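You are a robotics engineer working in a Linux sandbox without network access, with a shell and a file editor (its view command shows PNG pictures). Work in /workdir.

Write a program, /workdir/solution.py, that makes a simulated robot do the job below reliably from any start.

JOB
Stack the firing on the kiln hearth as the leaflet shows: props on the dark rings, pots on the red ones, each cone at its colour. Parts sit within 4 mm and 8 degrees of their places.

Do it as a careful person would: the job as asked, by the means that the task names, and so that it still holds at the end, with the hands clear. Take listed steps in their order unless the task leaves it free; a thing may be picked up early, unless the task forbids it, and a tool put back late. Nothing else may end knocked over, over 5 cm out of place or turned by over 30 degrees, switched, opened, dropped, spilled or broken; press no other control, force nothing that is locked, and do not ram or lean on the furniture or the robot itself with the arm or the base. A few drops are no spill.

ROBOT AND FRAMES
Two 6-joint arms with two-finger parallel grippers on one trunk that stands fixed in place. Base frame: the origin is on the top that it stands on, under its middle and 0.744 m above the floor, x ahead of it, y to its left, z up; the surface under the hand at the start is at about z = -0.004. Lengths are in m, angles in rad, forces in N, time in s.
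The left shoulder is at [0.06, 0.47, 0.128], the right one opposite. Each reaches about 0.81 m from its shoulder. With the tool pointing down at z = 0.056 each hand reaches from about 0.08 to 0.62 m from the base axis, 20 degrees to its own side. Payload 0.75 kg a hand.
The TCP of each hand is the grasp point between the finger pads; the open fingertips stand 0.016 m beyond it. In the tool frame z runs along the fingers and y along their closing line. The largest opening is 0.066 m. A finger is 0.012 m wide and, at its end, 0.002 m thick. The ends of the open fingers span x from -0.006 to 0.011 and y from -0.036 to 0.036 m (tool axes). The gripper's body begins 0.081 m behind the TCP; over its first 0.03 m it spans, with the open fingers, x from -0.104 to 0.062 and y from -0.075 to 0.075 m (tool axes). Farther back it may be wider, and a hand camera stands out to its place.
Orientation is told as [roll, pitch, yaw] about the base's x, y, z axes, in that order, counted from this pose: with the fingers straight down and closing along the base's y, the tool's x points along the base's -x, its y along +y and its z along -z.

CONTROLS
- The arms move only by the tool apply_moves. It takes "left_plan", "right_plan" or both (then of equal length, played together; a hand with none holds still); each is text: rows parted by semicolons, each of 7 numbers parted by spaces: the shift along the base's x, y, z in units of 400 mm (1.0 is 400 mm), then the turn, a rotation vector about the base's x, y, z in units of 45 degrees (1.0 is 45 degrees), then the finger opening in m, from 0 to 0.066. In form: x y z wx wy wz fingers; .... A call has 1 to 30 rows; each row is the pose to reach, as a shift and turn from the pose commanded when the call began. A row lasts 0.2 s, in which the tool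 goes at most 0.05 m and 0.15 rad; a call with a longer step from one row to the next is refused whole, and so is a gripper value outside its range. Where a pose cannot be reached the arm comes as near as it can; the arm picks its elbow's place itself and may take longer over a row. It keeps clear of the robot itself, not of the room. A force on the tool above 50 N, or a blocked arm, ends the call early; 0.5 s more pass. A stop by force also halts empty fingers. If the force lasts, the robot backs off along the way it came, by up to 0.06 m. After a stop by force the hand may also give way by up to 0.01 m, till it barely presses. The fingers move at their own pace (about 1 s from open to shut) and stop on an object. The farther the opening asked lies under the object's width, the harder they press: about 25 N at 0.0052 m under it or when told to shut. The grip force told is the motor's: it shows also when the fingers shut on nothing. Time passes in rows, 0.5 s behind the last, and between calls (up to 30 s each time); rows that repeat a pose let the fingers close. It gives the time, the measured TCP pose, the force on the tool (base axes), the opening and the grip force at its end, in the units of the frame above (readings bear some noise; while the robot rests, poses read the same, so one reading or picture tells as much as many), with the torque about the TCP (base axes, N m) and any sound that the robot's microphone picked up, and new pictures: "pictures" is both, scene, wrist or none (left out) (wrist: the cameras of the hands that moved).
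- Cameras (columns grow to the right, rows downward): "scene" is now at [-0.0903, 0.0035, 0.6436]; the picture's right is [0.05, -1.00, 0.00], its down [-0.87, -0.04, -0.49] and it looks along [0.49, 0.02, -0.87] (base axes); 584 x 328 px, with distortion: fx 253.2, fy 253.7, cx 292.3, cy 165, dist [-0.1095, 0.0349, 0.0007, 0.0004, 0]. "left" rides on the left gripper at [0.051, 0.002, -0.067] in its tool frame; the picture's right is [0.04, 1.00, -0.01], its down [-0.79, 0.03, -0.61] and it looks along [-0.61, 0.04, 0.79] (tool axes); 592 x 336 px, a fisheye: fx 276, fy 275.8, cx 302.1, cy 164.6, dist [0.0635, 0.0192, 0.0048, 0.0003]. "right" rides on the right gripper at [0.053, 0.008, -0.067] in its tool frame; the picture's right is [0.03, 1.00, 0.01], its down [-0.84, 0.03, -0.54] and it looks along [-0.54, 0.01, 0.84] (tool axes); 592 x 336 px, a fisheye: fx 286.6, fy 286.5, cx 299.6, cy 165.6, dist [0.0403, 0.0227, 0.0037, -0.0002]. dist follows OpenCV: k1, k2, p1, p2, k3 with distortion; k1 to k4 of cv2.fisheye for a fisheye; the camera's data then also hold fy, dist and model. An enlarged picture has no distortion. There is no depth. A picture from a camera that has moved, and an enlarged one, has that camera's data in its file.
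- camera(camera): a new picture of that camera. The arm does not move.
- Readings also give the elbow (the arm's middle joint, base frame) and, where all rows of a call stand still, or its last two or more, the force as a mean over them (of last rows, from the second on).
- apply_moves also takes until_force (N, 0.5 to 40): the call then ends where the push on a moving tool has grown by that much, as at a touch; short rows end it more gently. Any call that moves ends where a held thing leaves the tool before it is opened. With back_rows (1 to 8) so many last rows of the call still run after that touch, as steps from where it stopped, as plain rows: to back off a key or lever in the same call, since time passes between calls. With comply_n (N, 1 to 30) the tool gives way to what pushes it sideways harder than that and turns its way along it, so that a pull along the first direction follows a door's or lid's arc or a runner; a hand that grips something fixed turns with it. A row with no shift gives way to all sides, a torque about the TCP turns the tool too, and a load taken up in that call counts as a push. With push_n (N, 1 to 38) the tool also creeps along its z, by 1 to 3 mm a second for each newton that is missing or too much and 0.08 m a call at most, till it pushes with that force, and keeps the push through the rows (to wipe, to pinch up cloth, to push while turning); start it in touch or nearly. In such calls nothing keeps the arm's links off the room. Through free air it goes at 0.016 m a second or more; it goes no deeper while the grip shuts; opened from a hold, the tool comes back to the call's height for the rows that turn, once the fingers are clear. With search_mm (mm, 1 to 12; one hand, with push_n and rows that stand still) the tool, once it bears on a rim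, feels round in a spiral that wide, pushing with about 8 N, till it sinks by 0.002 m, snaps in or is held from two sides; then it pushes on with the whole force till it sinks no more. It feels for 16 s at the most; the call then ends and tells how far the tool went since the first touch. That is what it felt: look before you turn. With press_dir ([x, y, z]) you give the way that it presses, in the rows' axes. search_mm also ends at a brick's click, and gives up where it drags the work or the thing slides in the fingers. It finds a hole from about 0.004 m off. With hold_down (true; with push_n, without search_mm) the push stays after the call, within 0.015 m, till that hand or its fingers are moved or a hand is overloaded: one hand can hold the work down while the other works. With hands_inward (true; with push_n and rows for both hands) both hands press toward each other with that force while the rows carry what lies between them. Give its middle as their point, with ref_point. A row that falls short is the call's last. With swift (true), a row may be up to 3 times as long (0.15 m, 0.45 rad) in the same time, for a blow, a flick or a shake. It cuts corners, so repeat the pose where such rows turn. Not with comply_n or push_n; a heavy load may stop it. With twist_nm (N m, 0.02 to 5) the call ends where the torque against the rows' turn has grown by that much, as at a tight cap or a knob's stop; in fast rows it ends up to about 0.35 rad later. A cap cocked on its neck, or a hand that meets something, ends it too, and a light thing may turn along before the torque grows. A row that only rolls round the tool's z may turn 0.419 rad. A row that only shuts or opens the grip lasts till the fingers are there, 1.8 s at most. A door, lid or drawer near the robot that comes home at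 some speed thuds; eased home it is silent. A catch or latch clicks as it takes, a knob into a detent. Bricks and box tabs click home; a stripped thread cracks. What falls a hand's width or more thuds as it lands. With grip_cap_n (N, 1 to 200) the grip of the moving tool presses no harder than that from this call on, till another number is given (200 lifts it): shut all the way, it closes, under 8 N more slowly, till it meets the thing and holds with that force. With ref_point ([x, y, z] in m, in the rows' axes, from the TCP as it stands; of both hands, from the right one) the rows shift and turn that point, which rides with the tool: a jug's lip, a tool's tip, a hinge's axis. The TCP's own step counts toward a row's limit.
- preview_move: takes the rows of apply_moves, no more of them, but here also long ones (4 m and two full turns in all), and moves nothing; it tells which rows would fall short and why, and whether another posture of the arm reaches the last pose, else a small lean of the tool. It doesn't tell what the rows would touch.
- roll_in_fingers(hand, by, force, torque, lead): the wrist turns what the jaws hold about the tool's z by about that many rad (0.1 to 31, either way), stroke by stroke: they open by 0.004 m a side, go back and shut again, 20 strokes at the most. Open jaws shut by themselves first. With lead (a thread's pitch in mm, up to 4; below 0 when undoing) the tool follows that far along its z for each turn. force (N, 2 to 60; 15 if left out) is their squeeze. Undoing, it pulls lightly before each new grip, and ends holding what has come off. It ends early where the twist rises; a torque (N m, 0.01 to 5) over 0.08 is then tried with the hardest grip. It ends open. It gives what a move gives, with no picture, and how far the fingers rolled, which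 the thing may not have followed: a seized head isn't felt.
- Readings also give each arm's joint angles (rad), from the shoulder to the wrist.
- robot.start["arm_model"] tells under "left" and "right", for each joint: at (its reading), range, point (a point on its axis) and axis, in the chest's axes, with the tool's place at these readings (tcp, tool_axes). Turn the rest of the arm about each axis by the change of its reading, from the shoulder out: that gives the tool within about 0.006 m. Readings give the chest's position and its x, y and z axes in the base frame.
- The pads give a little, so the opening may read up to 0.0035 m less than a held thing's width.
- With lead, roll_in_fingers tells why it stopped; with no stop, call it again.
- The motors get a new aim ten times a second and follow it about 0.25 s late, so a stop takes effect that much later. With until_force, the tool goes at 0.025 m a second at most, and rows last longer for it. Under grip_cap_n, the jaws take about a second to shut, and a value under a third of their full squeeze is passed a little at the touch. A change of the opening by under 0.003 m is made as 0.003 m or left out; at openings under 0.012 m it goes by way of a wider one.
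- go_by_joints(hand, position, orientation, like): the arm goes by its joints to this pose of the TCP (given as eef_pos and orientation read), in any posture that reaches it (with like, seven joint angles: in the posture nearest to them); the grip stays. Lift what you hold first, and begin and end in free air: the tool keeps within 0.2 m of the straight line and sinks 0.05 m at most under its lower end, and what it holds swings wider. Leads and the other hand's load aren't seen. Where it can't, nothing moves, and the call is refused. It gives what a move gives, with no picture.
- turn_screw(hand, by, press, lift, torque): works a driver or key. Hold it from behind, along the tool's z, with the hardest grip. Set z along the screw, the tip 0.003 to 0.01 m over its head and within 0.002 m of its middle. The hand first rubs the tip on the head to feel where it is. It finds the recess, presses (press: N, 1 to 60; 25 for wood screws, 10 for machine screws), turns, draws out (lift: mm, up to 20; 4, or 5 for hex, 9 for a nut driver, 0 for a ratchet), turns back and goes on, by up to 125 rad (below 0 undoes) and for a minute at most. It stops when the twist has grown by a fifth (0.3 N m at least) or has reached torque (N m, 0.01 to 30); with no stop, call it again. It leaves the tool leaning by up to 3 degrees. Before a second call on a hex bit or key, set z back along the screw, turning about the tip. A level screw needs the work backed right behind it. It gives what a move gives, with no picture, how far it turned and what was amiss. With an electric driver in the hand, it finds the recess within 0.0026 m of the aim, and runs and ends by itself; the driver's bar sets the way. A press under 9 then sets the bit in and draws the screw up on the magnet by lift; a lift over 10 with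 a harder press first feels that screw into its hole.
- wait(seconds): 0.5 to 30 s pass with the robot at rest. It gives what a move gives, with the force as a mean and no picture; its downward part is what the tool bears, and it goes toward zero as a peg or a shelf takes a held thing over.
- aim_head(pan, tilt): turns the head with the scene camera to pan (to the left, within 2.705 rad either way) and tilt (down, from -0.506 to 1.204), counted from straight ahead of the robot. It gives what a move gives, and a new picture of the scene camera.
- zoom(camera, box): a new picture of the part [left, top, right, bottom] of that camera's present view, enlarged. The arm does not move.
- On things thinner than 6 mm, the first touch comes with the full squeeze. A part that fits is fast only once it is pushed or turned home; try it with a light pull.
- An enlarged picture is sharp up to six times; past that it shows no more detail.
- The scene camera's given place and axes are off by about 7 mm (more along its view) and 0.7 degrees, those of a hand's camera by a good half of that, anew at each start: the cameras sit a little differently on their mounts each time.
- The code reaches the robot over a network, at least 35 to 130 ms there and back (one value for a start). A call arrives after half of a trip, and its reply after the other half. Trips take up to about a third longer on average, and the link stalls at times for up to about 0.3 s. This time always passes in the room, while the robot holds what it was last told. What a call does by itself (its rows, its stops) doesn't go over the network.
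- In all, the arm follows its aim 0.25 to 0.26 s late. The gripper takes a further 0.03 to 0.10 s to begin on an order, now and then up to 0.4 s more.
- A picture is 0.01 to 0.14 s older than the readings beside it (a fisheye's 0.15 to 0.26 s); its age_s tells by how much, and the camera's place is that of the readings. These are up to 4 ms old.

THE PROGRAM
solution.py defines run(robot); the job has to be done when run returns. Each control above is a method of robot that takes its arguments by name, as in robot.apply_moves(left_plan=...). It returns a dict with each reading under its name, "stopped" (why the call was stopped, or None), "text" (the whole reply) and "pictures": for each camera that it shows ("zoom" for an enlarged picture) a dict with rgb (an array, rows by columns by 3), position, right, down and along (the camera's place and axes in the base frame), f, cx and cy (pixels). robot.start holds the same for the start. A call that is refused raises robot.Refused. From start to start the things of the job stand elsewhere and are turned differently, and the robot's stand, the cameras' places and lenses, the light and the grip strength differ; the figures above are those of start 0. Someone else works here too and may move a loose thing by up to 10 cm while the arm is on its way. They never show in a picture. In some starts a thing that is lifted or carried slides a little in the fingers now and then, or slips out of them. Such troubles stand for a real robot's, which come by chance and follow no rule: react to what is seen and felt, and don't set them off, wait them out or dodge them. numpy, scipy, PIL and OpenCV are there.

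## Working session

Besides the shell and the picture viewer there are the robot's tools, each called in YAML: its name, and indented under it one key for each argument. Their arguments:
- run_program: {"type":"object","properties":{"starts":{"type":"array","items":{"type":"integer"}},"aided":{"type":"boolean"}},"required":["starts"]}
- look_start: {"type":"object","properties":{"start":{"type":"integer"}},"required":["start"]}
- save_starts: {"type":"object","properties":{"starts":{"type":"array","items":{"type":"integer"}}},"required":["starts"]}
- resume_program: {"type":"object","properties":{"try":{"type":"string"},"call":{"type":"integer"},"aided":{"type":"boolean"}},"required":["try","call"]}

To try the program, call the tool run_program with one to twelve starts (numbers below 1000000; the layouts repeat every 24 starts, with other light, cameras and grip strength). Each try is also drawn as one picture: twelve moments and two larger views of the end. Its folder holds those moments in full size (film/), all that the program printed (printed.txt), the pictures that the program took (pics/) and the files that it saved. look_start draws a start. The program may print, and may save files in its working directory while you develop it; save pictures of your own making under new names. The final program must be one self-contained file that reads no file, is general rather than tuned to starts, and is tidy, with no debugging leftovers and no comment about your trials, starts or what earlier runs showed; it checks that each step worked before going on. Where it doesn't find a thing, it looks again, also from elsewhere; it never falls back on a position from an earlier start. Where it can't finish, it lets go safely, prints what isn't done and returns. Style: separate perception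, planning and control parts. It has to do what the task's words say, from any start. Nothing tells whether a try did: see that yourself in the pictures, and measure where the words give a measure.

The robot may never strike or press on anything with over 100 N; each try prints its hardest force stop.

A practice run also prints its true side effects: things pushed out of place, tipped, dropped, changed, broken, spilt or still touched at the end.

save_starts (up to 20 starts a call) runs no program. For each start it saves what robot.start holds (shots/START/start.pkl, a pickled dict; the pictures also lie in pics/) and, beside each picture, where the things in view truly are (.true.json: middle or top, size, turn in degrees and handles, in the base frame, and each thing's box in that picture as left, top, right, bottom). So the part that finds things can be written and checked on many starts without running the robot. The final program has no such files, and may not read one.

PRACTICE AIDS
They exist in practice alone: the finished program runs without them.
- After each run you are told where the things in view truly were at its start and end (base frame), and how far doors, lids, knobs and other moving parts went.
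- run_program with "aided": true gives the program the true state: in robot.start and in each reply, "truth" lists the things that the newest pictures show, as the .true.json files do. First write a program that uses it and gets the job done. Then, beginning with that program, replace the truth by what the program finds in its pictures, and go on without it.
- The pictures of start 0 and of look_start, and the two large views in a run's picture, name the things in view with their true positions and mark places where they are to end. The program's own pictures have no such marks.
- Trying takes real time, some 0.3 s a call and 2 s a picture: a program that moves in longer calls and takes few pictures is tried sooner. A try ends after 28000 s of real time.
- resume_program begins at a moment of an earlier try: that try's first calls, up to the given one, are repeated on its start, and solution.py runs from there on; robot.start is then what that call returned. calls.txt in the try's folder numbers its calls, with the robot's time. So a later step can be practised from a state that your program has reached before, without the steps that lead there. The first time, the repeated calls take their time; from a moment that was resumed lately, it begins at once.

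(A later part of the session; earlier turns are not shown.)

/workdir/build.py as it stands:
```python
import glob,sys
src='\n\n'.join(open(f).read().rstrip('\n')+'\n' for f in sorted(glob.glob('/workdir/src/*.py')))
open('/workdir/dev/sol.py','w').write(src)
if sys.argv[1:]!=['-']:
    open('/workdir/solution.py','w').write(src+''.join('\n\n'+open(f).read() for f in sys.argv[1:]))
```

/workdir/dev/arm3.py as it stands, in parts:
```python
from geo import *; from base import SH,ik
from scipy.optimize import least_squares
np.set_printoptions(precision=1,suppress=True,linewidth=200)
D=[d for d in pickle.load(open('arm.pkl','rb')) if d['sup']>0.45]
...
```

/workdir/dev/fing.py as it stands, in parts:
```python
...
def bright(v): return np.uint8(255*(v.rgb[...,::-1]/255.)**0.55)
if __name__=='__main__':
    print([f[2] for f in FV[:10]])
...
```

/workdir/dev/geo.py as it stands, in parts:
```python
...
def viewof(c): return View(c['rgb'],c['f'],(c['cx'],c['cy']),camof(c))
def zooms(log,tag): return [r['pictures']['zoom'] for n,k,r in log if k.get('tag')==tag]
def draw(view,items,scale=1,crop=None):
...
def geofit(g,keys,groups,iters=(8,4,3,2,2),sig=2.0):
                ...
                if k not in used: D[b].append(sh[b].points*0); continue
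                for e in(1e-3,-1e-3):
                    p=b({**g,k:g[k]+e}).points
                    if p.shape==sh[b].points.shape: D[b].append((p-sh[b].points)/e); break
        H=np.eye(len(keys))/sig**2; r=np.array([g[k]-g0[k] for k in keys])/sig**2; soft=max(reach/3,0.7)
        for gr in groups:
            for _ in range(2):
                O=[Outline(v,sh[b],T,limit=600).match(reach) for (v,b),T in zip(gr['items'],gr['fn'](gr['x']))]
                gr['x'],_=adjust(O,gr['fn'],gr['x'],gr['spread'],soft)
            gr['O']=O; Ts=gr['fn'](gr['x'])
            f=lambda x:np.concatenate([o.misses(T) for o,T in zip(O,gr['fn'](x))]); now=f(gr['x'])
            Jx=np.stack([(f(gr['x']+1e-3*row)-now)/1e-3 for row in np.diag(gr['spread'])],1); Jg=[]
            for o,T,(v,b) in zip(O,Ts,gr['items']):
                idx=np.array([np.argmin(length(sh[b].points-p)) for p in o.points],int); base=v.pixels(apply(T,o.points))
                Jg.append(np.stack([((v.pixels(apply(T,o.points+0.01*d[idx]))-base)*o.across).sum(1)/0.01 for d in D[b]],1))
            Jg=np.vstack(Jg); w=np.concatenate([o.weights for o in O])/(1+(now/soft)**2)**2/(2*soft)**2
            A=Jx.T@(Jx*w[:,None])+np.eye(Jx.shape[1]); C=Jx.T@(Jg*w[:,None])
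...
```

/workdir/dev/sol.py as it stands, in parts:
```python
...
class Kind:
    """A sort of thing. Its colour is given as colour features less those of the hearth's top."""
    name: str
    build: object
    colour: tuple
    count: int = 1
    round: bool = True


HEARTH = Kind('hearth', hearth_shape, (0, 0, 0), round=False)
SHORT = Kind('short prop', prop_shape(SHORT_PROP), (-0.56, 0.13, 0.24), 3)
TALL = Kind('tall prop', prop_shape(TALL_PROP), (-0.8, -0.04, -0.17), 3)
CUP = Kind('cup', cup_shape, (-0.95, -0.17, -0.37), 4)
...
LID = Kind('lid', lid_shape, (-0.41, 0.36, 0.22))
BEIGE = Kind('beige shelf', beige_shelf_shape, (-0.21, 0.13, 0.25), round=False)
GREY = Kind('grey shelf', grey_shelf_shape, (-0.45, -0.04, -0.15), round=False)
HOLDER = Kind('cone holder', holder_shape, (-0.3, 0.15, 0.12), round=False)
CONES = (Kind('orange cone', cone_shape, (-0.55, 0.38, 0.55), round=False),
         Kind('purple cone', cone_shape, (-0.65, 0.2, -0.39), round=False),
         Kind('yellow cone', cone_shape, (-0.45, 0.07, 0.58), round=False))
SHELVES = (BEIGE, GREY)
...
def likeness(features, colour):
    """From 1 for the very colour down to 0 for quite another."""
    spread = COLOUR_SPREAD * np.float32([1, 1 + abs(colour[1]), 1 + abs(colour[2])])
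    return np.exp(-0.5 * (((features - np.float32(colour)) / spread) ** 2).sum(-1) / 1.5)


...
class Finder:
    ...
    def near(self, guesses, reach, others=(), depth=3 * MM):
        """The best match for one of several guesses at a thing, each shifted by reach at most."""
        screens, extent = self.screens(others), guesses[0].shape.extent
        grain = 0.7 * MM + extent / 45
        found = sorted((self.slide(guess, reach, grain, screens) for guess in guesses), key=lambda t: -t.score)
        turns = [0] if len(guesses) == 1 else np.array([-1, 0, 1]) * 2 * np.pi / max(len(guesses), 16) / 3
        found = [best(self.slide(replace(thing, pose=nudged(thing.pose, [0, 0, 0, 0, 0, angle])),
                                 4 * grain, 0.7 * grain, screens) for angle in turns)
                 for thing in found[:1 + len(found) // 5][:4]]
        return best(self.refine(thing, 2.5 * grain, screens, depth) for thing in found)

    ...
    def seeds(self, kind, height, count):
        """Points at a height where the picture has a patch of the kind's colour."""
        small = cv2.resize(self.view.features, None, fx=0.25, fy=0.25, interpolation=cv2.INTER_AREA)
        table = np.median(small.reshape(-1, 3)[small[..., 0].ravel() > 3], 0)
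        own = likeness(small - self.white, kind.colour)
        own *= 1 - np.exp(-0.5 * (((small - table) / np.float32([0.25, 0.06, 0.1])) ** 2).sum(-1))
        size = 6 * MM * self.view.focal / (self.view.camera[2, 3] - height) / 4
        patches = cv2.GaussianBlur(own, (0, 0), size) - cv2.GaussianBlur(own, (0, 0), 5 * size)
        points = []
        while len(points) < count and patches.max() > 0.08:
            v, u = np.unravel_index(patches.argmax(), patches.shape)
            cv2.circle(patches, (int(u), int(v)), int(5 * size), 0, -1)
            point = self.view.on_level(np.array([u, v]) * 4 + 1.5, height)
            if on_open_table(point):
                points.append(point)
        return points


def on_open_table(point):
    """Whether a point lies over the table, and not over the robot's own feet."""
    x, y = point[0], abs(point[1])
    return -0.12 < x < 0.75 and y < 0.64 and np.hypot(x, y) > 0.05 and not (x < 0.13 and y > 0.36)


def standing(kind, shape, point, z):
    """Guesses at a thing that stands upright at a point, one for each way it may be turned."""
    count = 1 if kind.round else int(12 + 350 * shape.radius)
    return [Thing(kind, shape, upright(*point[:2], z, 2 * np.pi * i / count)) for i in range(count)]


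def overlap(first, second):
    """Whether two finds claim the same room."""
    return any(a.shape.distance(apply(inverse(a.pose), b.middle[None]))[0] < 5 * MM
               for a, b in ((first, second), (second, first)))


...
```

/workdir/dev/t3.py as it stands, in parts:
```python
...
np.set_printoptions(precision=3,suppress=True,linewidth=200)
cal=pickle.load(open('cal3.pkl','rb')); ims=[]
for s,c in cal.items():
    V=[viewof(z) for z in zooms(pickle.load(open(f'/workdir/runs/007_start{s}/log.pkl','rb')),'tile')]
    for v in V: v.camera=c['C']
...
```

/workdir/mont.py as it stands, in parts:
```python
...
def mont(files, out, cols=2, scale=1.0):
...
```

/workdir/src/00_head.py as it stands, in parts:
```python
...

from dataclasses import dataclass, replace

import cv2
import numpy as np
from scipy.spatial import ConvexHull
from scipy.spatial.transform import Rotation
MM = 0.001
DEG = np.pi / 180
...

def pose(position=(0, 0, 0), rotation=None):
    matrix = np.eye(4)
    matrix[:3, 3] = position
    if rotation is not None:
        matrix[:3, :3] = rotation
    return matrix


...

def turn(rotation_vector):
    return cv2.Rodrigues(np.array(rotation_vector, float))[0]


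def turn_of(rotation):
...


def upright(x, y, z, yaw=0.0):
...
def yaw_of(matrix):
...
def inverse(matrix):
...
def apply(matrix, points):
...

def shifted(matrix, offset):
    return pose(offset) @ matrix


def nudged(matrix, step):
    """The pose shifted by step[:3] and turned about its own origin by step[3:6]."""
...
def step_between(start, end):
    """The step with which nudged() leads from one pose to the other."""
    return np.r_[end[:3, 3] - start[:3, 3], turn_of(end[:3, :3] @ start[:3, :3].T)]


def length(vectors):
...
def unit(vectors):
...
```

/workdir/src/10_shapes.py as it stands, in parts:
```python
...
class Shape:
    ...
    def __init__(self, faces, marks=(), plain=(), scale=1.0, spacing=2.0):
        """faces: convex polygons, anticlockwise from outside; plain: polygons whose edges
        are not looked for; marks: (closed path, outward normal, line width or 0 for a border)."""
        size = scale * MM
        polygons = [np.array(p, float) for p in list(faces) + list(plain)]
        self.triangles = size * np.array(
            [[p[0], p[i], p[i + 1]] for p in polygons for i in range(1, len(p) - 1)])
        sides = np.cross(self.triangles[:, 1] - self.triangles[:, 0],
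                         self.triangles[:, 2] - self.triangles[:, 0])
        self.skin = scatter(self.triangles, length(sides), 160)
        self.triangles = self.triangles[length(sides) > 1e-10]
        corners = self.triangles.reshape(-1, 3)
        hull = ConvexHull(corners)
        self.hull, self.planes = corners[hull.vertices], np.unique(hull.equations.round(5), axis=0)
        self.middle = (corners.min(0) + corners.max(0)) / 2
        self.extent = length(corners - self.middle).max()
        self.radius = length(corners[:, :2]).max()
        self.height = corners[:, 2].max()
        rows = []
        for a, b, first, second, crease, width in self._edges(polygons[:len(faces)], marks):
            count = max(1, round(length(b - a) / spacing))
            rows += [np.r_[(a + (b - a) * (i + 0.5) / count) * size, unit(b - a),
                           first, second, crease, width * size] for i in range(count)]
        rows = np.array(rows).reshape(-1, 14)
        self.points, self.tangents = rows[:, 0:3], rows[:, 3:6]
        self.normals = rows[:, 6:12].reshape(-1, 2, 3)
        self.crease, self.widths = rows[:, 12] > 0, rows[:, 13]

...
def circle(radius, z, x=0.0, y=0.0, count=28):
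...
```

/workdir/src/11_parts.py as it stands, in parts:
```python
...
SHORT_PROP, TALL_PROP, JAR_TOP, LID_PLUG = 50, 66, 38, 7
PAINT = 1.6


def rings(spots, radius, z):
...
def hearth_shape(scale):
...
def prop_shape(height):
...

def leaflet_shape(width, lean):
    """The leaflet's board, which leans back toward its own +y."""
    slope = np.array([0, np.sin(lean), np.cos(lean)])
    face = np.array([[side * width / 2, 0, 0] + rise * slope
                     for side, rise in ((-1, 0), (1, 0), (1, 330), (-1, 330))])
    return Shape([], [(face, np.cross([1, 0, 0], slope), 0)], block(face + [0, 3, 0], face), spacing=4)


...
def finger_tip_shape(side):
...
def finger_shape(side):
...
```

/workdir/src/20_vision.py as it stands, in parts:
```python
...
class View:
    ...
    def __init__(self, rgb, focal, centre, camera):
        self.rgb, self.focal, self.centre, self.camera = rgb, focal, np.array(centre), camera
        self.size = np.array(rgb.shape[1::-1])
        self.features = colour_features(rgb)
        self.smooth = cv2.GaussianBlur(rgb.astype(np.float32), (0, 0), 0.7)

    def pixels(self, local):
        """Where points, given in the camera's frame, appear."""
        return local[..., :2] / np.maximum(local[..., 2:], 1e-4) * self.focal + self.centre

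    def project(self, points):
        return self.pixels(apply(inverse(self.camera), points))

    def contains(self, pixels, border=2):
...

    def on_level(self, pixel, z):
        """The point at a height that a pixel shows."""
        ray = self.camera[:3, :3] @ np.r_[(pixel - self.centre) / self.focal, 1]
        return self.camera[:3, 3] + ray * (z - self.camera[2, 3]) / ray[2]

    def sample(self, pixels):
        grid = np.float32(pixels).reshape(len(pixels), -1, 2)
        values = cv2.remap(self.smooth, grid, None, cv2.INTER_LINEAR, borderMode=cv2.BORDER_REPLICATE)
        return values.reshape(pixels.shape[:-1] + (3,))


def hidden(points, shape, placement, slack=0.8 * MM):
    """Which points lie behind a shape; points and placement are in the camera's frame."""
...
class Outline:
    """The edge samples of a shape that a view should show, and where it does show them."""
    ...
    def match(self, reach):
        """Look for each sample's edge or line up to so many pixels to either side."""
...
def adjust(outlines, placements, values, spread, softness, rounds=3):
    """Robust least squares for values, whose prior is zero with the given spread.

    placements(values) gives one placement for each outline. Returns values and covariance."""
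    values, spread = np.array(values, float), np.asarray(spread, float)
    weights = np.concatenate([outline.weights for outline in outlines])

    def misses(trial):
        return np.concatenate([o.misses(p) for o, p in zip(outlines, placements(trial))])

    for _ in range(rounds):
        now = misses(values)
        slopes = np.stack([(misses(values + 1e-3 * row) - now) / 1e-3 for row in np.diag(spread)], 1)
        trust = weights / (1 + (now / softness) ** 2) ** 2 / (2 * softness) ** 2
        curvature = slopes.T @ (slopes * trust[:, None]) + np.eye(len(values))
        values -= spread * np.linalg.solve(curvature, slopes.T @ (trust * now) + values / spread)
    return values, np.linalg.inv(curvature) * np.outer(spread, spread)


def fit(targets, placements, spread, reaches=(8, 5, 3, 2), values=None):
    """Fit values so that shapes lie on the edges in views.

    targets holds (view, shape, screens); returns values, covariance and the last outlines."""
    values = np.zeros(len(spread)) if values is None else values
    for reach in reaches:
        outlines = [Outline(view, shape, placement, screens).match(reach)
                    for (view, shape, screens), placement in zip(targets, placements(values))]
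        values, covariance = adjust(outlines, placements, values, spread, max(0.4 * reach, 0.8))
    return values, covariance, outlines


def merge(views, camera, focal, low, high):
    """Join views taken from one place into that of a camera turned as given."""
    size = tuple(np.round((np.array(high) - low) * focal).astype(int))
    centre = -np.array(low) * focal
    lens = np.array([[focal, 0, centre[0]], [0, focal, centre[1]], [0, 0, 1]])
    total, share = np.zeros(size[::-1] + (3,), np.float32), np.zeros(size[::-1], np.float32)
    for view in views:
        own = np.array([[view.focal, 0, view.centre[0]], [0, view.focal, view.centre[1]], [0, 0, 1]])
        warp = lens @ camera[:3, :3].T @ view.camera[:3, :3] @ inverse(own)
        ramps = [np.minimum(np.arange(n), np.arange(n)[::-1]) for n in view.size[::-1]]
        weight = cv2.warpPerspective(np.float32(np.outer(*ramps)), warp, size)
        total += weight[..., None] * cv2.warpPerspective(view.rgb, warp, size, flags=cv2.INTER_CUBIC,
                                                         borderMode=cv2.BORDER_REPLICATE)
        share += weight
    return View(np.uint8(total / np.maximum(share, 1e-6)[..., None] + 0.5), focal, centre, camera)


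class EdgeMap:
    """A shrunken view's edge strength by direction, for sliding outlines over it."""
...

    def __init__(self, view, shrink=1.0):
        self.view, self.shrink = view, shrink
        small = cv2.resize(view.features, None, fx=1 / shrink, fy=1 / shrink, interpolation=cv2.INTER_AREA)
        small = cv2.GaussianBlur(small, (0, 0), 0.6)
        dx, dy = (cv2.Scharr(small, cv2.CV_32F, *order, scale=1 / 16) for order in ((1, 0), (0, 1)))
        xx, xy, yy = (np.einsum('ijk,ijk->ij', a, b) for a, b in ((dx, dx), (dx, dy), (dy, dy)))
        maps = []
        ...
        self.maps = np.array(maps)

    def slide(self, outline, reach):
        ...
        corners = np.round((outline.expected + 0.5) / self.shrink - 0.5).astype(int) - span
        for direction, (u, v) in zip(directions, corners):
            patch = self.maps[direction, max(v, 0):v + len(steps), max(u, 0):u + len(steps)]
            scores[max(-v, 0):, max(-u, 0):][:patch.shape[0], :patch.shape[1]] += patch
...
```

View /workdir/pics/m.png

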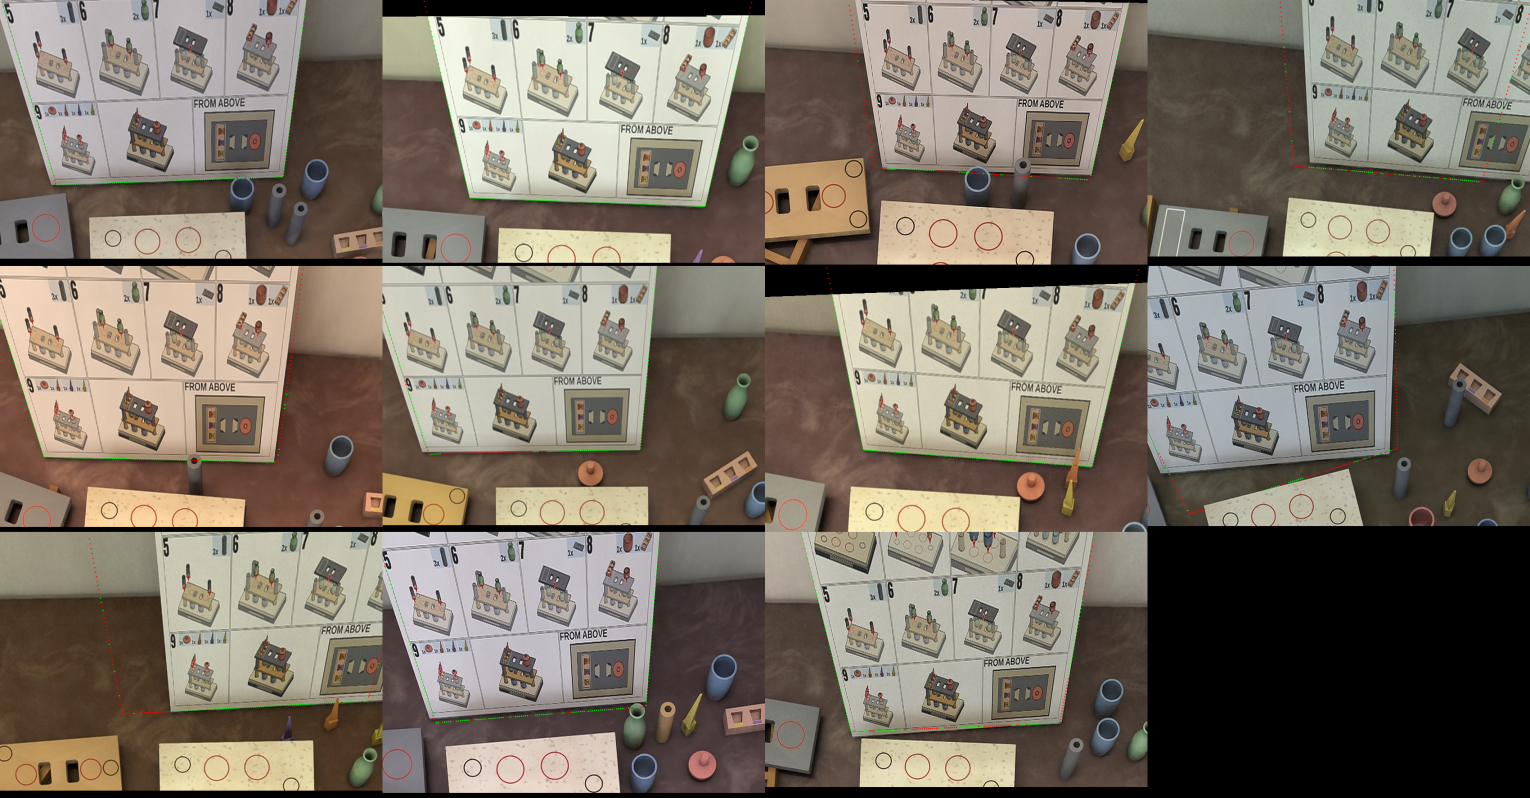

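```bash
cd /workdir && python3 - <<'E'
p='/workdir/src/00_head.py'; s=open(p).read()
a=s.index("def pose("); b=s.index("def turn(")
s=s[:a]+'''def pose(position=(0, 0, 0), rotation=np.eye(3)):
    position = np.asarray(position, float)
    matrix = np.zeros(np.broadcast_shapes(position.shape[:-1], rotation.shape[:-2]) + (4, 4))
    matrix[..., :3, :3], matrix[..., :3, 3], matrix[..., 3, 3] = rotation, position, 1
    return matrix


def about(axis, angle):
    """Rotation matrices about the x, y or z axis, for one angle or for many."""
    i, j = (axis + 1) % 3, (axis + 2) % 3
    matrix = np.zeros(np.shape(angle) + (3, 3))
    matrix[..., axis, axis] = 1
    matrix[..., i, i] = matrix[..., j, j] = np.cos(angle)
    matrix[..., j, i], matrix[..., i, j] = np.sin(angle), -np.sin(angle)
    return matrix


rot_x, rot_y, rot_z = (partial(about, axis) for axis in range(3))


'''+s[b:]
s=s.replace("from dataclasses import dataclass, replace\n","from dataclasses import dataclass, replace\nfrom functools import partial\nfrom itertools import permutations, product\n").replace("from scipy.spatial import","from scipy.optimize import least_squares\nfrom scipy.spatial import")
s=s.replace("""    return np.r_[end[:3, 3] - start[:3, 3], turn_of(end[:3, :3] @ start[:3, :3].T)]
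""","""    rotation = end[..., :3, :3] @ start[..., :3, :3].swapaxes(-1, -2)
    return np.concatenate([end[..., :3, 3] - start[..., :3, 3], turn_of(rotation)], -1)
""")
s=s.replace('''def shifted(''','''def apply_each(matrices, points):
    """The same points under each of many poses."""
    return points @ matrices[:, :3, :3].swapaxes(1, 2) + matrices[:, None, :3, 3]


def shifted(''')
open(p,'w').write(s)
p='/workdir/src/11_parts.py'; s=open(p).read()
s=s.replace("def leaflet_shape(width, lean):","def leaflet_shape(width):").replace("np.sin(lean), np.cos(lean)","np.sin(LEAFLET_LEAN), np.cos(LEAFLET_LEAN)").replace("PAINT = 1.6\n","PAINT = 1.6\nLEAFLET_LEAN = 30 * DEG\n")
s+='''

SIDES = (-1, 1)
FINGER_TIPS, FINGERS = [finger_tip_shape(side) for side in SIDES], [finger_shape(side) for side in SIDES]
'''
open(p,'w').write(s)
p='/workdir/src/10_shapes.py'; s=open(p).read()
s=s.replace("        self.extent = length","        self.half = np.ptp(corners, axis=0) / 2\n        self.extent = length")
open(p,'w').write(s)
E
cat > src/12_kinds.py <<'E'
@dataclass(frozen=True, eq=False)
class Kind:
    """A sort of thing.

    colour: its colour features less those of the hearth's top. grip: how high above its foot the
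    fingertips take it, and how wide it is there along its x, in millimetres."""
    name: str
    build: object
    colour: tuple = (0, 0, 0)
    grip: tuple = None
    count: int = 1
    round: bool = False


HEARTH, LEAFLET = Kind('hearth', hearth_shape), Kind('leaflet', leaflet_shape)
SHORT = Kind('short prop', prop_shape(SHORT_PROP), (-0.56, 0.13, 0.24), (30, 26), 3, True)
TALL = Kind('tall prop', prop_shape(TALL_PROP), (-0.8, -0.04, -0.17), (42, 26), 3, True)
CUP = Kind('cup', cup_shape, (-0.95, -0.17, -0.37), (22, 43), 4, True)
VASE = Kind('vase', vase_shape, (-0.56, -0.21, -0.02), (21, 38), 2, True)
JAR = Kind('jar', jar_shape, (-0.93, 0.39, 0.18), (20, 50), 1, True)
LID = Kind('lid', lid_shape, (-0.41, 0.36, 0.22), (16, 16), 1, True)
BEIGE = Kind('beige shelf', beige_shelf_shape, (-0.21, 0.13, 0.25), (-3.5, 30))
GREY = Kind('grey shelf', grey_shelf_shape, (-0.45, -0.04, -0.15), (-3.5, 30))
HOLDER = Kind('cone holder', holder_shape, (-0.3, 0.15, 0.12), (3, 36))
CONES = (Kind('orange cone', cone_shape, (-0.55, 0.38, 0.55), (8.5, 18)),
         Kind('purple cone', cone_shape, (-0.65, 0.2, -0.39), (8.5, 18)),
         Kind('yellow cone', cone_shape, (-0.45, 0.07, 0.58), (8.5, 18)))
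SHELVES = (BEIGE, GREY)
SMALL_KINDS = (CUP, VASE, JAR, LID, TALL, SHORT, HOLDER) + CONES


@dataclass(eq=False)
class Thing:
    """One thing, with the middle of its foot as its origin; score tells how well it was seen."""
    kind: Kind
    shape: Shape
    pose: np.ndarray
    score: float = 0.0

    @property
    def middle(self):
        return apply(self.pose, self.shape.middle)

    def moved(self, step):
        """A copy shifted by step[:3] and turned about its middle by step[3:]."""
        return replace(self, pose=nudged(pose(self.middle), step) @ pose(-self.middle) @ self.pose)
E
cat > src/21_finding.py <<'E'
COLOUR_SPREAD = np.float32([0.5, 0.075, 0.12])
LOOKING_DOWN = np.array([[0.0, -1, 0], [-1, 0, 0], [0, 0, -1]])
FOUND = 0.6


def likeness(features, colour):
    """From 1 for the very colour down to 0 for quite another."""
    spread = COLOUR_SPREAD * np.float32([1, 1 + abs(colour[1]), 1 + abs(colour[2])])
    return np.exp(-0.5 * (((features - np.float32(colour)) / spread) ** 2).sum(-1))


def best(things):
    return max(things, key=lambda thing: thing.score)


def overlap(first, second):
    """Whether two finds claim the same room."""
    return any(a.shape.distance(apply(inverse(a.pose), b.middle)) < 5 * MM
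               for a, b in ((first, second), (second, first)))


def on_open_table(point):
    """Whether a point lies over the table, and not over the robot's own feet."""
    x, y = point[0], abs(point[1])
    return -0.12 < x < 0.75 and y < 0.64 and np.hypot(x, y) > 0.05 and not (x < 0.13 and y > 0.36)


def standing(kind, shape, point, z):
    """Guesses at a thing that stands upright at a point, one for each way it may be turned."""
    count = 1 if kind.round else int(14 + 350 * shape.radius)
    return [Thing(kind, shape, upright(*point[:2], z, 2 * np.pi * i / count)) for i in range(count)]


class Finder:
    """Finds things in one view. white is that camera's colour of the hearth's top, and
    screens are the things that may stand in the way."""

    def __init__(self, view, white=None, screens=()):
        self.view, self.white, self.to_camera = view, white, inverse(view.camera)
        self.screens = [(thing.shape, self.to_camera @ thing.pose) for thing in screens]

    def density(self, thing):
        """Pixels per metre at a thing."""
        return self.view.focal / max(apply(self.to_camera, thing.middle)[2], 0.03)

    def outline(self, thing, limit=320):
        return Outline(self.view, thing.shape, self.to_camera @ thing.pose, self.screens, limit)

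    def colour(self, thing, points=None):
        """The median colour features of what shows of a thing, or None."""
        placement = self.to_camera @ thing.pose
        points = apply(placement, thing.shape.skin if points is None else points)
        points = points[(points[:, 2] > 0.01) & self.view.contains(self.view.pixels(points))]
        for screen in [(thing.shape, placement), *self.screens]:
            points = points[~hidden(points, *screen)]
        u, v = np.round(self.view.pixels(points)).astype(int).T
        return np.median(self.view.features[v, u], 0) if len(points) >= 4 else None

    def scored(self, thing):
        """The thing with a score for how well its edges and its colour agree with the view."""
        tolerance = max(1.0, 0.5 * MM * self.density(thing))
        outline, colour = self.outline(thing).match(1.5 * tolerance + 0.5), self.colour(thing)
        if colour is None:
            return replace(thing, score=0.0)
        agreement = 1.0 if self.white is None else likeness(colour - self.white, thing.kind.colour)
        support = outline.support(self.to_camera @ thing.pose, tolerance)
        return replace(thing, score=support * min(1, 3 * agreement, 3 * outline.exposure))

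    def slide(self, thing, reach, grain, free=False):
        """The thing shifted by reach at most to where its edges fit best: at its height,
        or across the line of sight if it is free."""
        density = self.density(thing)
        edges = self.view.edges(max(1.0, round(2 * grain * density) / 2))
        scores, shifts = edges.slide(self.outline(thing, 130), reach * density)
        peak = np.unravel_index(scores.argmax(), scores.shape)
        if free:
            offset = self.view.camera[:3, :2] @ shifts[peak] / density
        else:
            pixel = self.view.project(thing.middle) + shifts[peak]
            offset = self.view.on_level(pixel, thing.middle[2]) - thing.middle
        return replace(thing, pose=shifted(thing.pose, offset), score=scores[peak])

    def refine(self, thing, reach, depth=3 * MM, slope=0.0, shift=0.02, spin=0.2):
        """The thing fitted to the edges within reach. The other arguments tell how uncertain
        its distance, tilt, place on the level and turn about the vertical are."""
        ray = unit(thing.middle - self.view.camera[:3, 3])
        spin *= not (thing.kind.round and abs(thing.pose[2, 2]) > 0.95)

        def moved(values):
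            return thing.moved(np.r_[np.r_[values[:2], 0] + values[2] * ray, values[3:]])

        reaches = np.geomspace(max(reach * self.density(thing), 3), 2, 5)
        values = fit([(self.view, thing.shape, self.screens)], lambda v: [self.to_camera @ moved(v).pose],
                     np.maximum([shift, shift, depth, slope, slope, spin], 1e-5), reaches)
        return self.scored(moved(values))

    def near(self, guesses, reach, depth=3 * MM, slope=0.0, free=False):
        """The best match for one of several guesses at a thing, each shifted by reach at most."""
        grain = 0.7 * MM + guesses[0].shape.extent / 45
        found = sorted((self.slide(guess, reach, grain, free) for guess in guesses), key=lambda t: -t.score)
        turns = [0] if len(guesses) == 1 or free else np.array([-2, 0, 2]) / (14 + 350 * found[0].shape.radius)
        found = [best(self.slide(thing.moved([0, 0, 0, 0, 0, angle]), 4 * grain, 0.7 * grain, free)
                      for angle in turns) for thing in found[:1 + len(found) // 4][:5]]
        return best(self.refine(thing, 2.5 * grain, depth, slope) for thing in found)

    def shelf(self, guesses, reach):
        """Like near(), for a shelf, which may lie with one end off its rack."""
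        found = self.near(guesses, reach, 8 * MM, 0.1)
        level = replace(found, pose=upright(*found.pose[:3, 3], yaw_of(found.pose)))
        tilts = [] if found.score > 0.85 else product((-0.08, 0, 0.08), repeat=2)
        return best([found] + [self.near([level.moved([0, 0, 0, x, y, 0])], 0.01, 8 * MM, 0.1) for x, y in tilts])

    def seeds(self, kind, height, backdrop, count):
        """Points at a height where the picture has a patch of the kind's colour."""
        small = cv2.resize(self.view.features, None, fx=0.25, fy=0.25, interpolation=cv2.INTER_AREA) - self.white
        own = likeness(small, kind.colour) * (1 - likeness(small, backdrop) ** 2)
        size = 6 * MM * self.view.focal / max(self.view.camera[2, 3] - height, 0.1) / 4
        patches = cv2.GaussianBlur(own, (0, 0), size) - cv2.GaussianBlur(own, (0, 0), 5 * size)
        points = []
        while len(points) < count and patches.max() > 0.06:
            v, u = np.unravel_index(patches.argmax(), patches.shape)
            cv2.circle(patches, (int(u), int(v)), int(4 * size) + 1, 0, -1)
            point = self.view.on_level(np.array([u, v]) * 4 + 1.5, height)
            if on_open_table(point) and apply(self.to_camera, point)[2] > 0:
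                points.append(point)
        return points


def find_hearth(view):
    """The hearth on a table at height zero, and the size of things against their nominal one."""
    sizes = {hearth_shape(scale): scale for scale in (0.89, 0.94, 0.99, 1.04, 1.09)}
    hearth = best(Finder(view).near(standing(HEARTH, shape, (0.36, 0), 0), 0.3, 0.03, 0.02) for shape in sizes)
    eye = view.camera[:3, 3]
    stretch = eye[2] / (eye[2] - hearth.pose[2, 3])
    scale, position = sizes[hearth.shape] * stretch, eye + (hearth.pose[:3, 3] - eye) * stretch
    return Thing(HEARTH, hearth_shape(scale), upright(*position, yaw_of(hearth.pose)), hearth.score), scale


def find_leaflet(view, hearth):
    finder = Finder(view, screens=[hearth])
    x, y, z = hearth.pose[:3, 3]
    return best(finder.slide(Thing(LEAFLET, shape, upright(x + 0.3, y, z, yaw * DEG)), 0.2, 4 * MM)
                for shape in map(leaflet_shape, range(380, 490, 10)) for yaw in range(-114, -65, 2))


def level_camera(view, things):
    """Tilt a view's camera, and shift the things, so that they all stand on one level."""
    centre, start = things[0].middle, view.camera

    def camera(values):
        return nudged(pose(centre), [0, 0, 0, *values[:2], 0]) @ pose(-centre) @ start

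    def poses(values):
        return [nudged(thing.pose, [x, y, 0, 0, 0, yaw])
                for thing, (x, y, yaw) in zip(things, values[2:].reshape(-1, 3))]

    spread = [0.02, 0.02] + [value for thing in things for value in (0.01, 0.01, 1e-4 if thing.kind.round else 0.05)]
    values = fit([(view, thing.shape, ()) for thing in things],
                 lambda v: inverse(camera(v)) @ np.array(poses(v)), spread, (6, 4, 3, 2))
    view.camera = camera(values)
    for thing, fitted in zip(things, poses(values)):
        thing.pose = fitted


def locate_camera(view, things, screens, reach):
    """A view's true camera pose from known things that lie up to reach (an angle) off
    in the picture, and the share of their edges that agree with it."""
    edges, trials = view.edges(3), []
    for roll, advance in product(np.linspace(-0.6, 0.6, 9) * reach, np.linspace(-0.12, 0.12, 5) * reach):
        camera = view.camera @ pose((0, 0, advance), rot_z(roll))
        outlines = [Outline(view, thing.shape, inverse(camera) @ thing.pose, screens, int(1300 * thing.shape.extent))
                    for thing in things[:5]]
        slides = [edges.slide(outline, reach * view.focal) for outline in outlines]
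        scores = sum(score * max(len(outline.points), 20) for outline, (score, _) in zip(outlines, slides))
        peak = np.unravel_index(scores.argmax(), scores.shape)
        distance = apply(inverse(camera), things[0].middle)[2]
        trials.append((scores[peak], camera @ pose(np.r_[-slides[0][1][peak] / view.focal * distance, 0])))
    start = max(trials, key=lambda trial: trial[0])[1]

    def placements(values):
        return inverse(nudged(start, values)) @ np.array([thing.pose for thing in things])

    values = fit([(view, thing.shape, screens) for thing in things], placements,
                 [0.02] * 3 + [0.08] * 3, (16, 14, 12, 10, 8, 6, 4, 3, 2))
    outlines = [(Outline(view, thing.shape, placement, screens).match(2.5), placement)
                for thing, placement in zip(things, placements(values))]
    agreeing = sum(outline.support(placement) * len(outline.points) for outline, placement in outlines)
    return nudged(start, values), agreeing / max(sum(len(outline.points) for outline, _ in outlines), 150)


def locate_mount(view, mount, opening):
    """Where a camera truly sits on its hand, from the fingertips in its view, or None."""
    fingers = np.array([pose((0, side * opening / 2, 0)) for side in SIDES])
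    edges, trials = view.edges(2), []
    for advance in np.arange(-10, 11, 2) * MM:
        camera = mount @ pose((0, 0, advance))
        for reach in (0.15, 0.06, 0.03):
            slides = [edges.slide(Outline(view, shape, placement), reach * view.focal)
                      for shape, placement in zip(FINGER_TIPS, inverse(camera) @ fingers)]
            scores = slides[0][0] + slides[1][0]
            peak = np.unravel_index(scores.argmax(), scores.shape)
            camera = camera @ pose(np.r_[-slides[0][1][peak] / view.focal * length(mount[:3, 3]), 0])
        trials.append((scores[peak], camera))
    start = max(trials, key=lambda trial: trial[0])[1]
    values = fit([(view, shape, ()) for shape in FINGER_TIPS], lambda v: inverse(nudged(start, v)) @ fingers,
                 [5 * MM] * 3 + [0.006] * 3, (12, 10, 8, 6, 4, 3, 2))
    support = [Outline(view, shape, placement).match(2.5).support(placement)
               for shape, placement in zip(FINGER_TIPS, inverse(nudged(start, values)) @ fingers)]
    return nudged(start, values) if min(support) > 0.75 else None
E
python3 - <<'E'
p='/workdir/src/20_vision.py'; s=open(p).read()
s=s.replace("""(0, 0), 0.7)

    def pixels""","""(0, 0), 0.7)
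        self.edge_maps = {}

    def edges(self, shrink):
        if shrink not in self.edge_maps:
            self.edge_maps[shrink] = EdgeMap(self.features, shrink)
        return self.edge_maps[shrink]

    def pixels""")
s=s.replace("""    def __init__(self, view, shrink=1.0):
        self.view, self.shrink = view, shrink
        small = cv2.resize(view.features,""","""    def __init__(self, features, shrink):
        self.shrink = shrink
        small = cv2.resize(features,""")
s=s.replace(""" Returns values and covariance.\"\"\"""",'"""').replace("    return values, np.linalg.inv(curvature) * np.outer(spread, spread)","    return values")
a=s.index("def fit("); b=s.index("def merge(")
s=s[:a]+'''def fit(targets, placements, spread, reaches):
    """Fit values so that shapes lie on the edges in views; targets holds (view, shape, screens)."""
    values = np.zeros(len(spread))
    for reach in reaches:
        outlines = [Outline(view, shape, placement, screens).match(reach)
                    for (view, shape, screens), placement in zip(targets, placements(values))]
        values = adjust(outlines, placements, values, spread, max(0.4 * reach, 0.8))
    return values


'''+s[b:]
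s=s.replace("""        for direction, (u, v) in zip(directions, corners):
            patch = self.maps[direction, max(v, 0):v + len(steps), max(u, 0):u + len(steps)]""","""        for direction, (u, v) in zip(directions, corners):
            patch = self.maps[direction, max(v, 0):v + len(steps), max(u, 0):u + len(steps)]""")
open(p,'w').write(s)
p='/workdir/dev/geo.py'; s=open(p).read(); s=s.replace("gr['x'],_=adjust","gr['x']=adjust"); open(p,'w').write(s)
E
cat > src/22_world.py <<'E'
class Trouble(Exception):
    """A step did not work out."""


class World:
    """What is known of the table and of the things on it."""

    def __init__(self, view):
        """Take stock from a view of the whole table; this also corrects the view's camera."""
        self.hearth, self.scale = find_hearth(view)
        if self.hearth.score < FOUND:
            raise Trouble('the hearth is not to be seen')
        level_camera(view, [self.hearth])
        self.shapes = {kind: kind.build(self.scale) for kind in (HEARTH,) + SHELVES + SMALL_KINDS}
        self.white = Finder(view).colour(self.hearth)
        self.backdrop = np.median(view.features[view.rgb.any(-1)], 0) - self.white
        self.parts = []
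        self.discover(view, self.white)
        level_camera(view, [self.hearth] + [part for part in self.parts
                                            if part.kind not in SHELVES and part.score > 0.8])
        self.revise(view, self.white)
        self.discover(view, self.white)
        self.leaflet = find_leaflet(view, self.hearth)

    @property
    def table(self):
        return self.hearth.pose[2, 3]

    def besides(self, *excluded):
        return [thing for thing in [self.hearth] + self.parts if thing not in excluded]

    def missing(self):
        """How many parts of each kind are not known."""
        counts = {kind: kind.count - sum(part.kind is kind for part in self.parts) for kind in SHELVES + SMALL_KINDS}
        return {kind: count for kind, count in counts.items() if count > 0}

    def discover(self, view, white, screens=()):
        """Add the missing parts that a view shows."""
        for kind in self.missing():
            if kind in SHELVES:
                guesses = standing(kind, self.shapes[kind], (0.35, 0), self.table + 0.01)
                shelf = Finder(view, white, screens).shelf(guesses, 0.55)
                self.parts += [shelf] if shelf.score > FOUND else []
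        finder, finds = Finder(view, white, self.besides() + list(screens)), []
        for kind, count in self.missing().items():
            if kind not in SHELVES:
                finds += self.search(finder, kind, count)
        for find in sorted(finds, key=lambda thing: -thing.score):
            if find.kind in self.missing() and not any(overlap(find, thing) for thing in self.besides()):
                find = Finder(view, white, self.besides() + list(screens)).refine(find, 2 * MM, 0)
                self.parts += [find] if find.score > FOUND else []

    def search(self, finder, kind, count):
        """Candidates for small parts of one kind."""
        shape, finds = self.shapes[kind], []
        for point in finder.seeds(kind, self.table + shape.height / 2, self.backdrop, 3 * count + 8):
            guesses = standing(kind, shape, point, self.table)
            if not any(overlap(guesses[0], part) for part in self.parts):
                finds.append(finder.near(guesses, shape.extent, 0))
        return [find for find in finds if find.score > 0.4]

    def revise(self, view, white, parts=None):
        """Correct the places of parts from a view, and forget those that are gone."""
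        for part in list(self.parts if parts is None else parts):
            finder = Finder(view, white, self.besides(part))
            if finder.outline(part).exposure < 0.45:
                continue
            seen = finder.shelf([part], 8 * MM) if part.kind in SHELVES else best(
                [finder.refine(part, 2 * MM, 0), finder.near([part], 8 * MM, 0)])
            if seen.score > FOUND:
                part.pose, part.score = seen.pose, seen.score
            else:
                self.parts.remove(part)

    def rescale(self, hearth_pose, scale):
        """Move and stretch everything with the hearth; returns what this does to any pose."""
        stretch, to_hearth = scale / self.scale, inverse(self.hearth.pose)

        def carry(matrix):
            local = to_hearth @ matrix
            return hearth_pose @ pose(local[:3, 3] * stretch, local[:3, :3])

        self.scale, self.shapes = scale, {kind: kind.build(scale) for kind in self.shapes}
        for thing in self.besides() + [self.leaflet]:
            thing.pose, thing.shape = carry(thing.pose), self.shapes.get(thing.kind, thing.shape)
        return carry
E
python3 build.py -; cat > dev/t2.py <<'E'
from geo import *; import sys,time
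sys.path.append('..'); from mont import mont
np.set_printoptions(precision=2,suppress=True,linewidth=200)
def show(M,things,scale=1,screens=(),text=True):
    Ci=inverse(M.camera); it=[(Finder(M,None,[u for u in list(things)+list(screens) if u is not t]).outline(t).match(2.5),Ci@t.pose) for t in things]; im=draw(M,it,scale)
    for t in things:
        if text: cv2.putText(im,'%s %.2f'%(t.kind.name[:7],t.score),tuple(np.clip(M.project(t.middle)*scale+[15,-15],-9999,9999).astype(int)),0,0.6,(255,255,255),1,cv2.LINE_AA)
    return im
if __name__=='__main__':
  cal=pickle.load(open('cal3.pkl','rb'))
  for s in map(int,sys.argv[1:]):
    log=pickle.load(open(f'/workdir/runs/007_start{s}/log.pkl','rb')); V=[viewof(c) for c in zooms(log,'tile')]; t0=time.time()
    c=V[0].camera[:3,3]; M=merge(V,pose(c,LOOKING_DOWN),750,np.array([c[1]-0.66,c[0]-0.85])/c[2],np.array([c[1]+0.66,c[0]+0.1])/c[2])
    W=World(M); cv2.imwrite(f'/workdir/pics/det{s}.png',show(M,W.besides()+[W.leaflet])[100:]); W.rescale(cal[s]['Q'][0][1],cal[s]['s'])
    err=[min(length(p.pose[:3,3]-T[:3,3]) for n,T in cal[s]['Q']+cal[s]['P'][6:8])*1000 for p in W.parts]
    print(s,'%.1fs'%(time.time()-t0),[k.name for k in W.missing()],'H %.2f L %.2f'%(W.hearth.score,W.leaflet.score),[(t.kind.name,round(float(t.score),2)) for t in sorted(W.parts,key=lambda t:t.score)[:2]],'err',np.sort(err)[[10,-2,-1]])
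E
cd dev; python3 t2.py 0 1 2 3 4 5 6 7 8 10 11
```

```text
0 12.3s [] H 1.00 L 0.88 [('tall prop', 0.68), ('short prop', 0.81)] err [ 0.33  0.96 94.08]
1 12.3s [] H 1.00 L 0.91 [('yellow cone', 0.78), ('orange cone', 0.8)] err [0.29 1.58 1.99]
2 12.6s [] H 1.00 L 0.86 [('lid', 0.89), ('tall prop', 0.92)] err [0.31 0.86 1.58]
3 11.2s [] H 1.00 L 0.83 [('lid', 0.78), ('short prop', 0.81)] err [0.49 0.9  1.42]
4 12.3s [] H 1.00 L 0.88 [('vase', 0.92), ('yellow cone', 0.92)] err [0.18 2.4  3.2 ]
5 12.3s [] H 1.00 L 0.88 [('yellow cone', 0.75), ('lid', 0.82)] err [0.34 1.1  2.14]
6 13.1s [] H 1.00 L 0.86 [('lid', 0.81), ('tall prop', 0.87)] err [0.28 2.16 3.17]
7 11.6s [] H 1.00 L 0.88 [('orange cone', 0.77), ('vase', 0.78)] err [0.25 0.69 1.27]
8 12.1s ['short prop'] H 1.00 L 0.89 [('lid', 0.83), ('short prop', 0.84)] err [0.28 0.39 1.12]
10 12.3s [] H 1.00 L 0.88 [('lid', 0.87), ('short prop', 0.87)] err [0.24 1.55 1.56]
11 11.6s [] H 1.00 L 0.88 [('lid', 0.83), ('tall prop', 0.89)] err [0.23 2.72 2.88]
```

```bash
cd /workdir && python3 - <<'E'
import cv2,pickle; from mont import mont
mont([cv2.imread(f'pics/det{s}.png')[100:,500:1400] for s in (0,8)],'pics/m.png',2,0.9)
print([(t['name'],t['centre']) for t in pickle.load(open('runs/007_start8/log.pkl','rb'))[0][2]['truth'][:3]])
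E
```

```text
[('short prop', [0.225, 0.037, 0.018]), ('short prop', [0.099, 0.062, 0.018]), ('short prop', [0.113, 0.015, 0.018])]
```

View /workdir/pics/m.png

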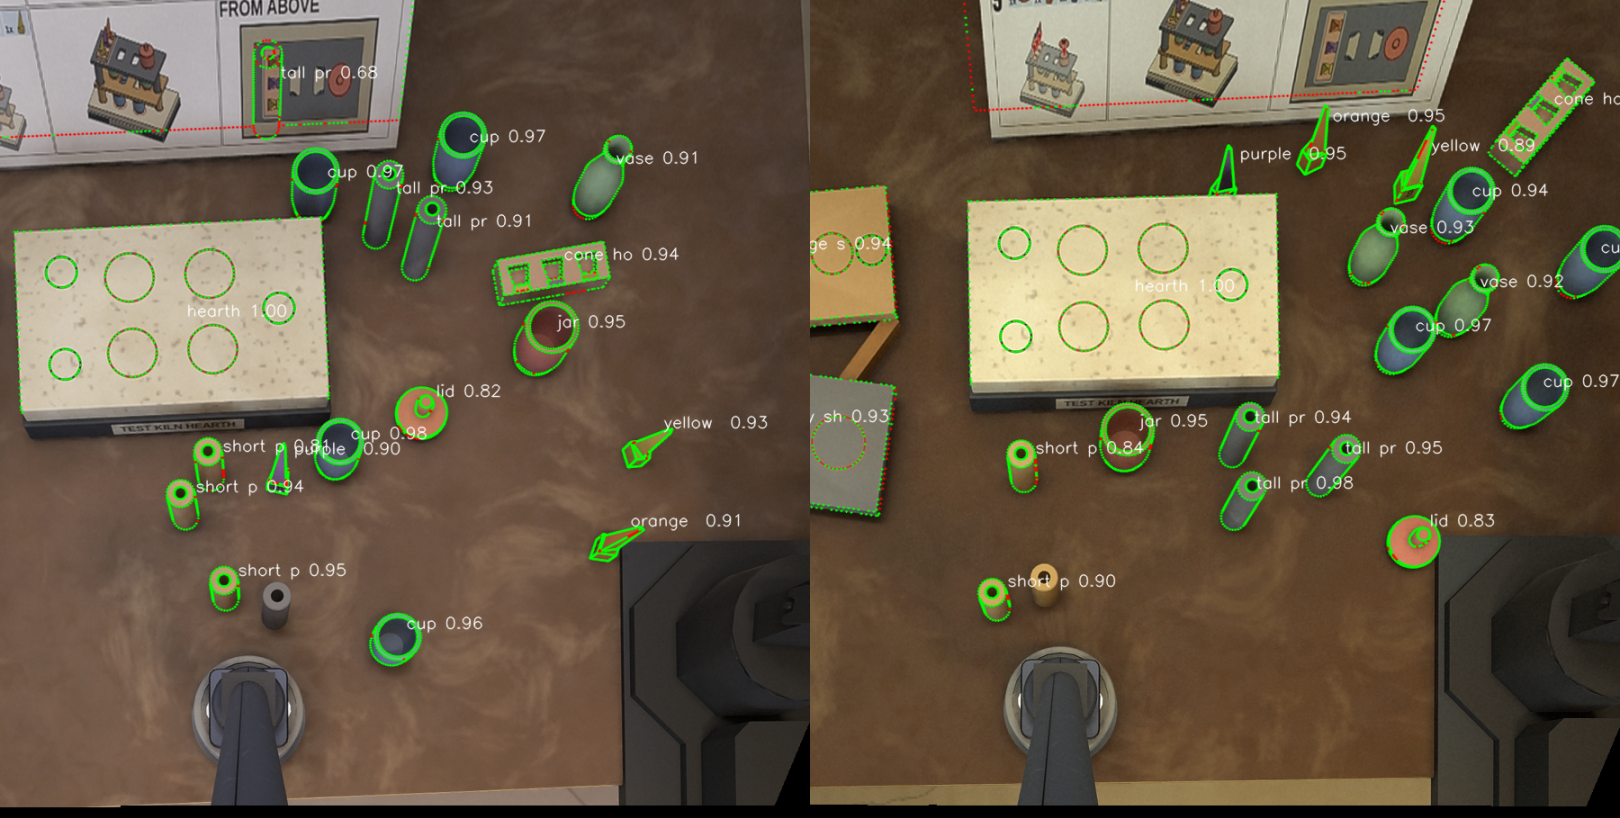

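```bash
cd /workdir && python3 - <<'E'
p='/workdir/src/21_finding.py'; s=open(p).read()
a=s.index("        size = 6 * MM * self.view.focal"); b=s.index("def find_hearth")
s=s[:a]+'''        pixels = np.dstack(np.mgrid[:own.shape[0], :own.shape[1]][::-1]) * 4 + 1.5
        places = self.view.on_level(pixels, height)
        own *= on_open_table(places) & (apply(self.to_camera, places)[..., 2] > 0)
        for shape, placement in self.screens:
            corners = apply(placement, shape.hull)
            if corners[:, 2].min() > 0.01 and apply(self.view.camera, corners)[:, 2].max() > level + 3 * MM:
                cv2.fillConvexPoly(own, cv2.convexHull(np.int32(self.view.pixels(corners) / 4)), 0)
        size = 6 * MM * self.view.focal / max(self.view.camera[2, 3] - height, 0.1) / 4
        patches = cv2.GaussianBlur(own, (0, 0), size) - cv2.GaussianBlur(own, (0, 0), 5 * size)
        points = []
        while len(points) < count and patches.max() > 0.06:
            v, u = np.unravel_index(patches.argmax(), patches.shape)
            cv2.circle(patches, (int(u), int(v)), int(4 * size) + 1, 0, -1)
            points.append(places[v, u])
        return points


'''+s[b:]
s=s.replace('''def seeds(self, kind, height, backdrop, count):
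        """Points at a height where the picture has a patch of the kind's colour."""''','''def seeds(self, kind, level, height, backdrop, count):
        """Points at a height where the picture has a patch of the kind's colour that no
        screen above the level accounts for."""''')
a=s.index("def on_open_table"); b=s.index("def standing")
s=s[:a]+'''def on_open_table(points):
    """Which points lie over the table, and not over the robot's own feet."""
    x, y = points[..., 0], np.abs(points[..., 1])
    return (x > -0.12) & (x < 0.75) & (y < 0.64) & (np.hypot(x, y) > 0.05) & ((x > 0.13) | (y < 0.36))


'''+s[b:]
a=s.index("    return best(finder.slide(Thing(LEAFLET"); b=s.index("def level_camera")
s=s[:a]+'''    shapes, place = [leaflet_shape(width) for width in range(380, 490, 10)], (x + 0.2, y, z)
    for widths, reach in ((shapes[2::3], 0.2), (shapes[2::3], 0.05), (shapes, 0.02)):
        board = best(finder.slide(Thing(LEAFLET, shape, upright(*place, yaw * DEG)), reach, 3 * MM + reach / 50)
                     for shape in widths for yaw in range(-114, -65, 2))
        place = board.pose[:3, 3]
    return board


'''+s[b:]
s=s.replace("""            pixel = self.view.project(thing.middle) + shifts[peak]
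            offset = self.view.on_level(pixel, thing.middle[2]) - thing.middle
""","""            anchor = thing.pose[:3, 3] if thing.kind is LEAFLET else thing.middle
            offset = self.view.on_level(self.view.project(anchor) + shifts[peak], anchor[2]) - anchor
""")
open(p,'w').write(s)
p='/workdir/src/20_vision.py'; s=open(p).read()
a=s.index("    def on_level"); b=s.index("    def sample")
s=s[:a]+'''    def on_level(self, pixels, z):
        """The points at a height that pixels show."""
        rays = (pixels - self.centre) / self.focal @ self.camera[:3, :2].T + self.camera[:3, 2]
        return self.camera[:3, 3] + rays * (z - self.camera[2, 3]) / rays[..., 2:]

'''+s[b:]
open(p,'w').write(s)
p='/workdir/src/22_world.py'; s=open(p).read()
s=s.replace("        self.leaflet = find_leaflet(view, self.hearth)\n","").replace("        self.parts = []\n","        self.leaflet, self.parts = find_leaflet(view, self.hearth), []\n")
s=s.replace("[self.hearth] + self.parts if","[self.hearth, self.leaflet] + self.parts if").replace("self.besides() + [self.leaflet]","self.besides()")
open(p,'w').write(s)
E
sed -i 's/+\[W.leaflet\]//' dev/t2.py; python3 build.py -; cd dev; python3 t2.py 0 1 2 3 4 5 > /tmp/a & python3 t2.py 6 7 8 10 11; wait; cat /tmp/a; cd ..;  python3 mont.py pics/m.png 4 0.28 pics/det{0,1,2,3,4,5,6,7,8,10,11}.png
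```

```text
Traceback (most recent call last):
  File "/workdir/dev/t2.py", line 14, in <module>
    W=World(M); cv2.imwrite(f'/workdir/pics/det{s}.png',show(M,W.besides())[100:]); W.rescale(cal[s]['Q'][0][1],cal[s]['s'])
  File "/workdir/dev/sol.py", line 829, in __init__
    self.discover(view, self.white)
    ~~~~~~~~~~~~~^^^^^^^^^^^^^^^^^^
  File "/workdir/dev/sol.py", line 857, in discover
    finds += self.search(finder, kind, count)
             ~~~~~~~~~~~^^^^^^^^^^^^^^^^^^^^^
  File "/workdir/dev/sol.py", line 866, in search
    for point in finder.seeds(kind, self.table + shape.height / 2, self.backdrop, 3 * count + 8):
                 ~~~~~~~~~~~~^^^^^^^^^^^^^^^^^^^^^^^^^^^^^^^^^^^^^^^^^^^^^^^^^^^^^^^^^^^^^^^^^^^
TypeError: Finder.seeds() missing 1 required positional argument: 'count'
Traceback (most recent call last):
  File "/workdir/dev/t2.py", line 14, in <module>
    W=World(M); cv2.imwrite(f'/workdir/pics/det{s}.png',show(M,W.besides())[100:]); W.rescale(cal[s]['Q'][0][1],cal[s]['s'])
  File "/workdir/dev/sol.py", line 829, in __init__
    self.discover(view, self.white)
    ~~~~~~~~~~~~~^^^^^^^^^^^^^^^^^^
  File "/workdir/dev/sol.py", line 857, in discover
    finds += self.search(finder, kind, count)
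             ~~~~~~~~~~~^^^^^^^^^^^^^^^^^^^^^
  File "/workdir/dev/sol.py", line 866, in search
    for point in finder.seeds(kind, self.table + shape.height / 2, self.backdrop, 3 * count + 8):
                 ~~~~~~~~~~~~^^^^^^^^^^^^^^^^^^^^^^^^^^^^^^^^^^^^^^^^^^^^^^^^^^^^^^^^^^^^^^^^^^^
TypeError: Finder.seeds() missing 1 required positional argument: 'count'
```

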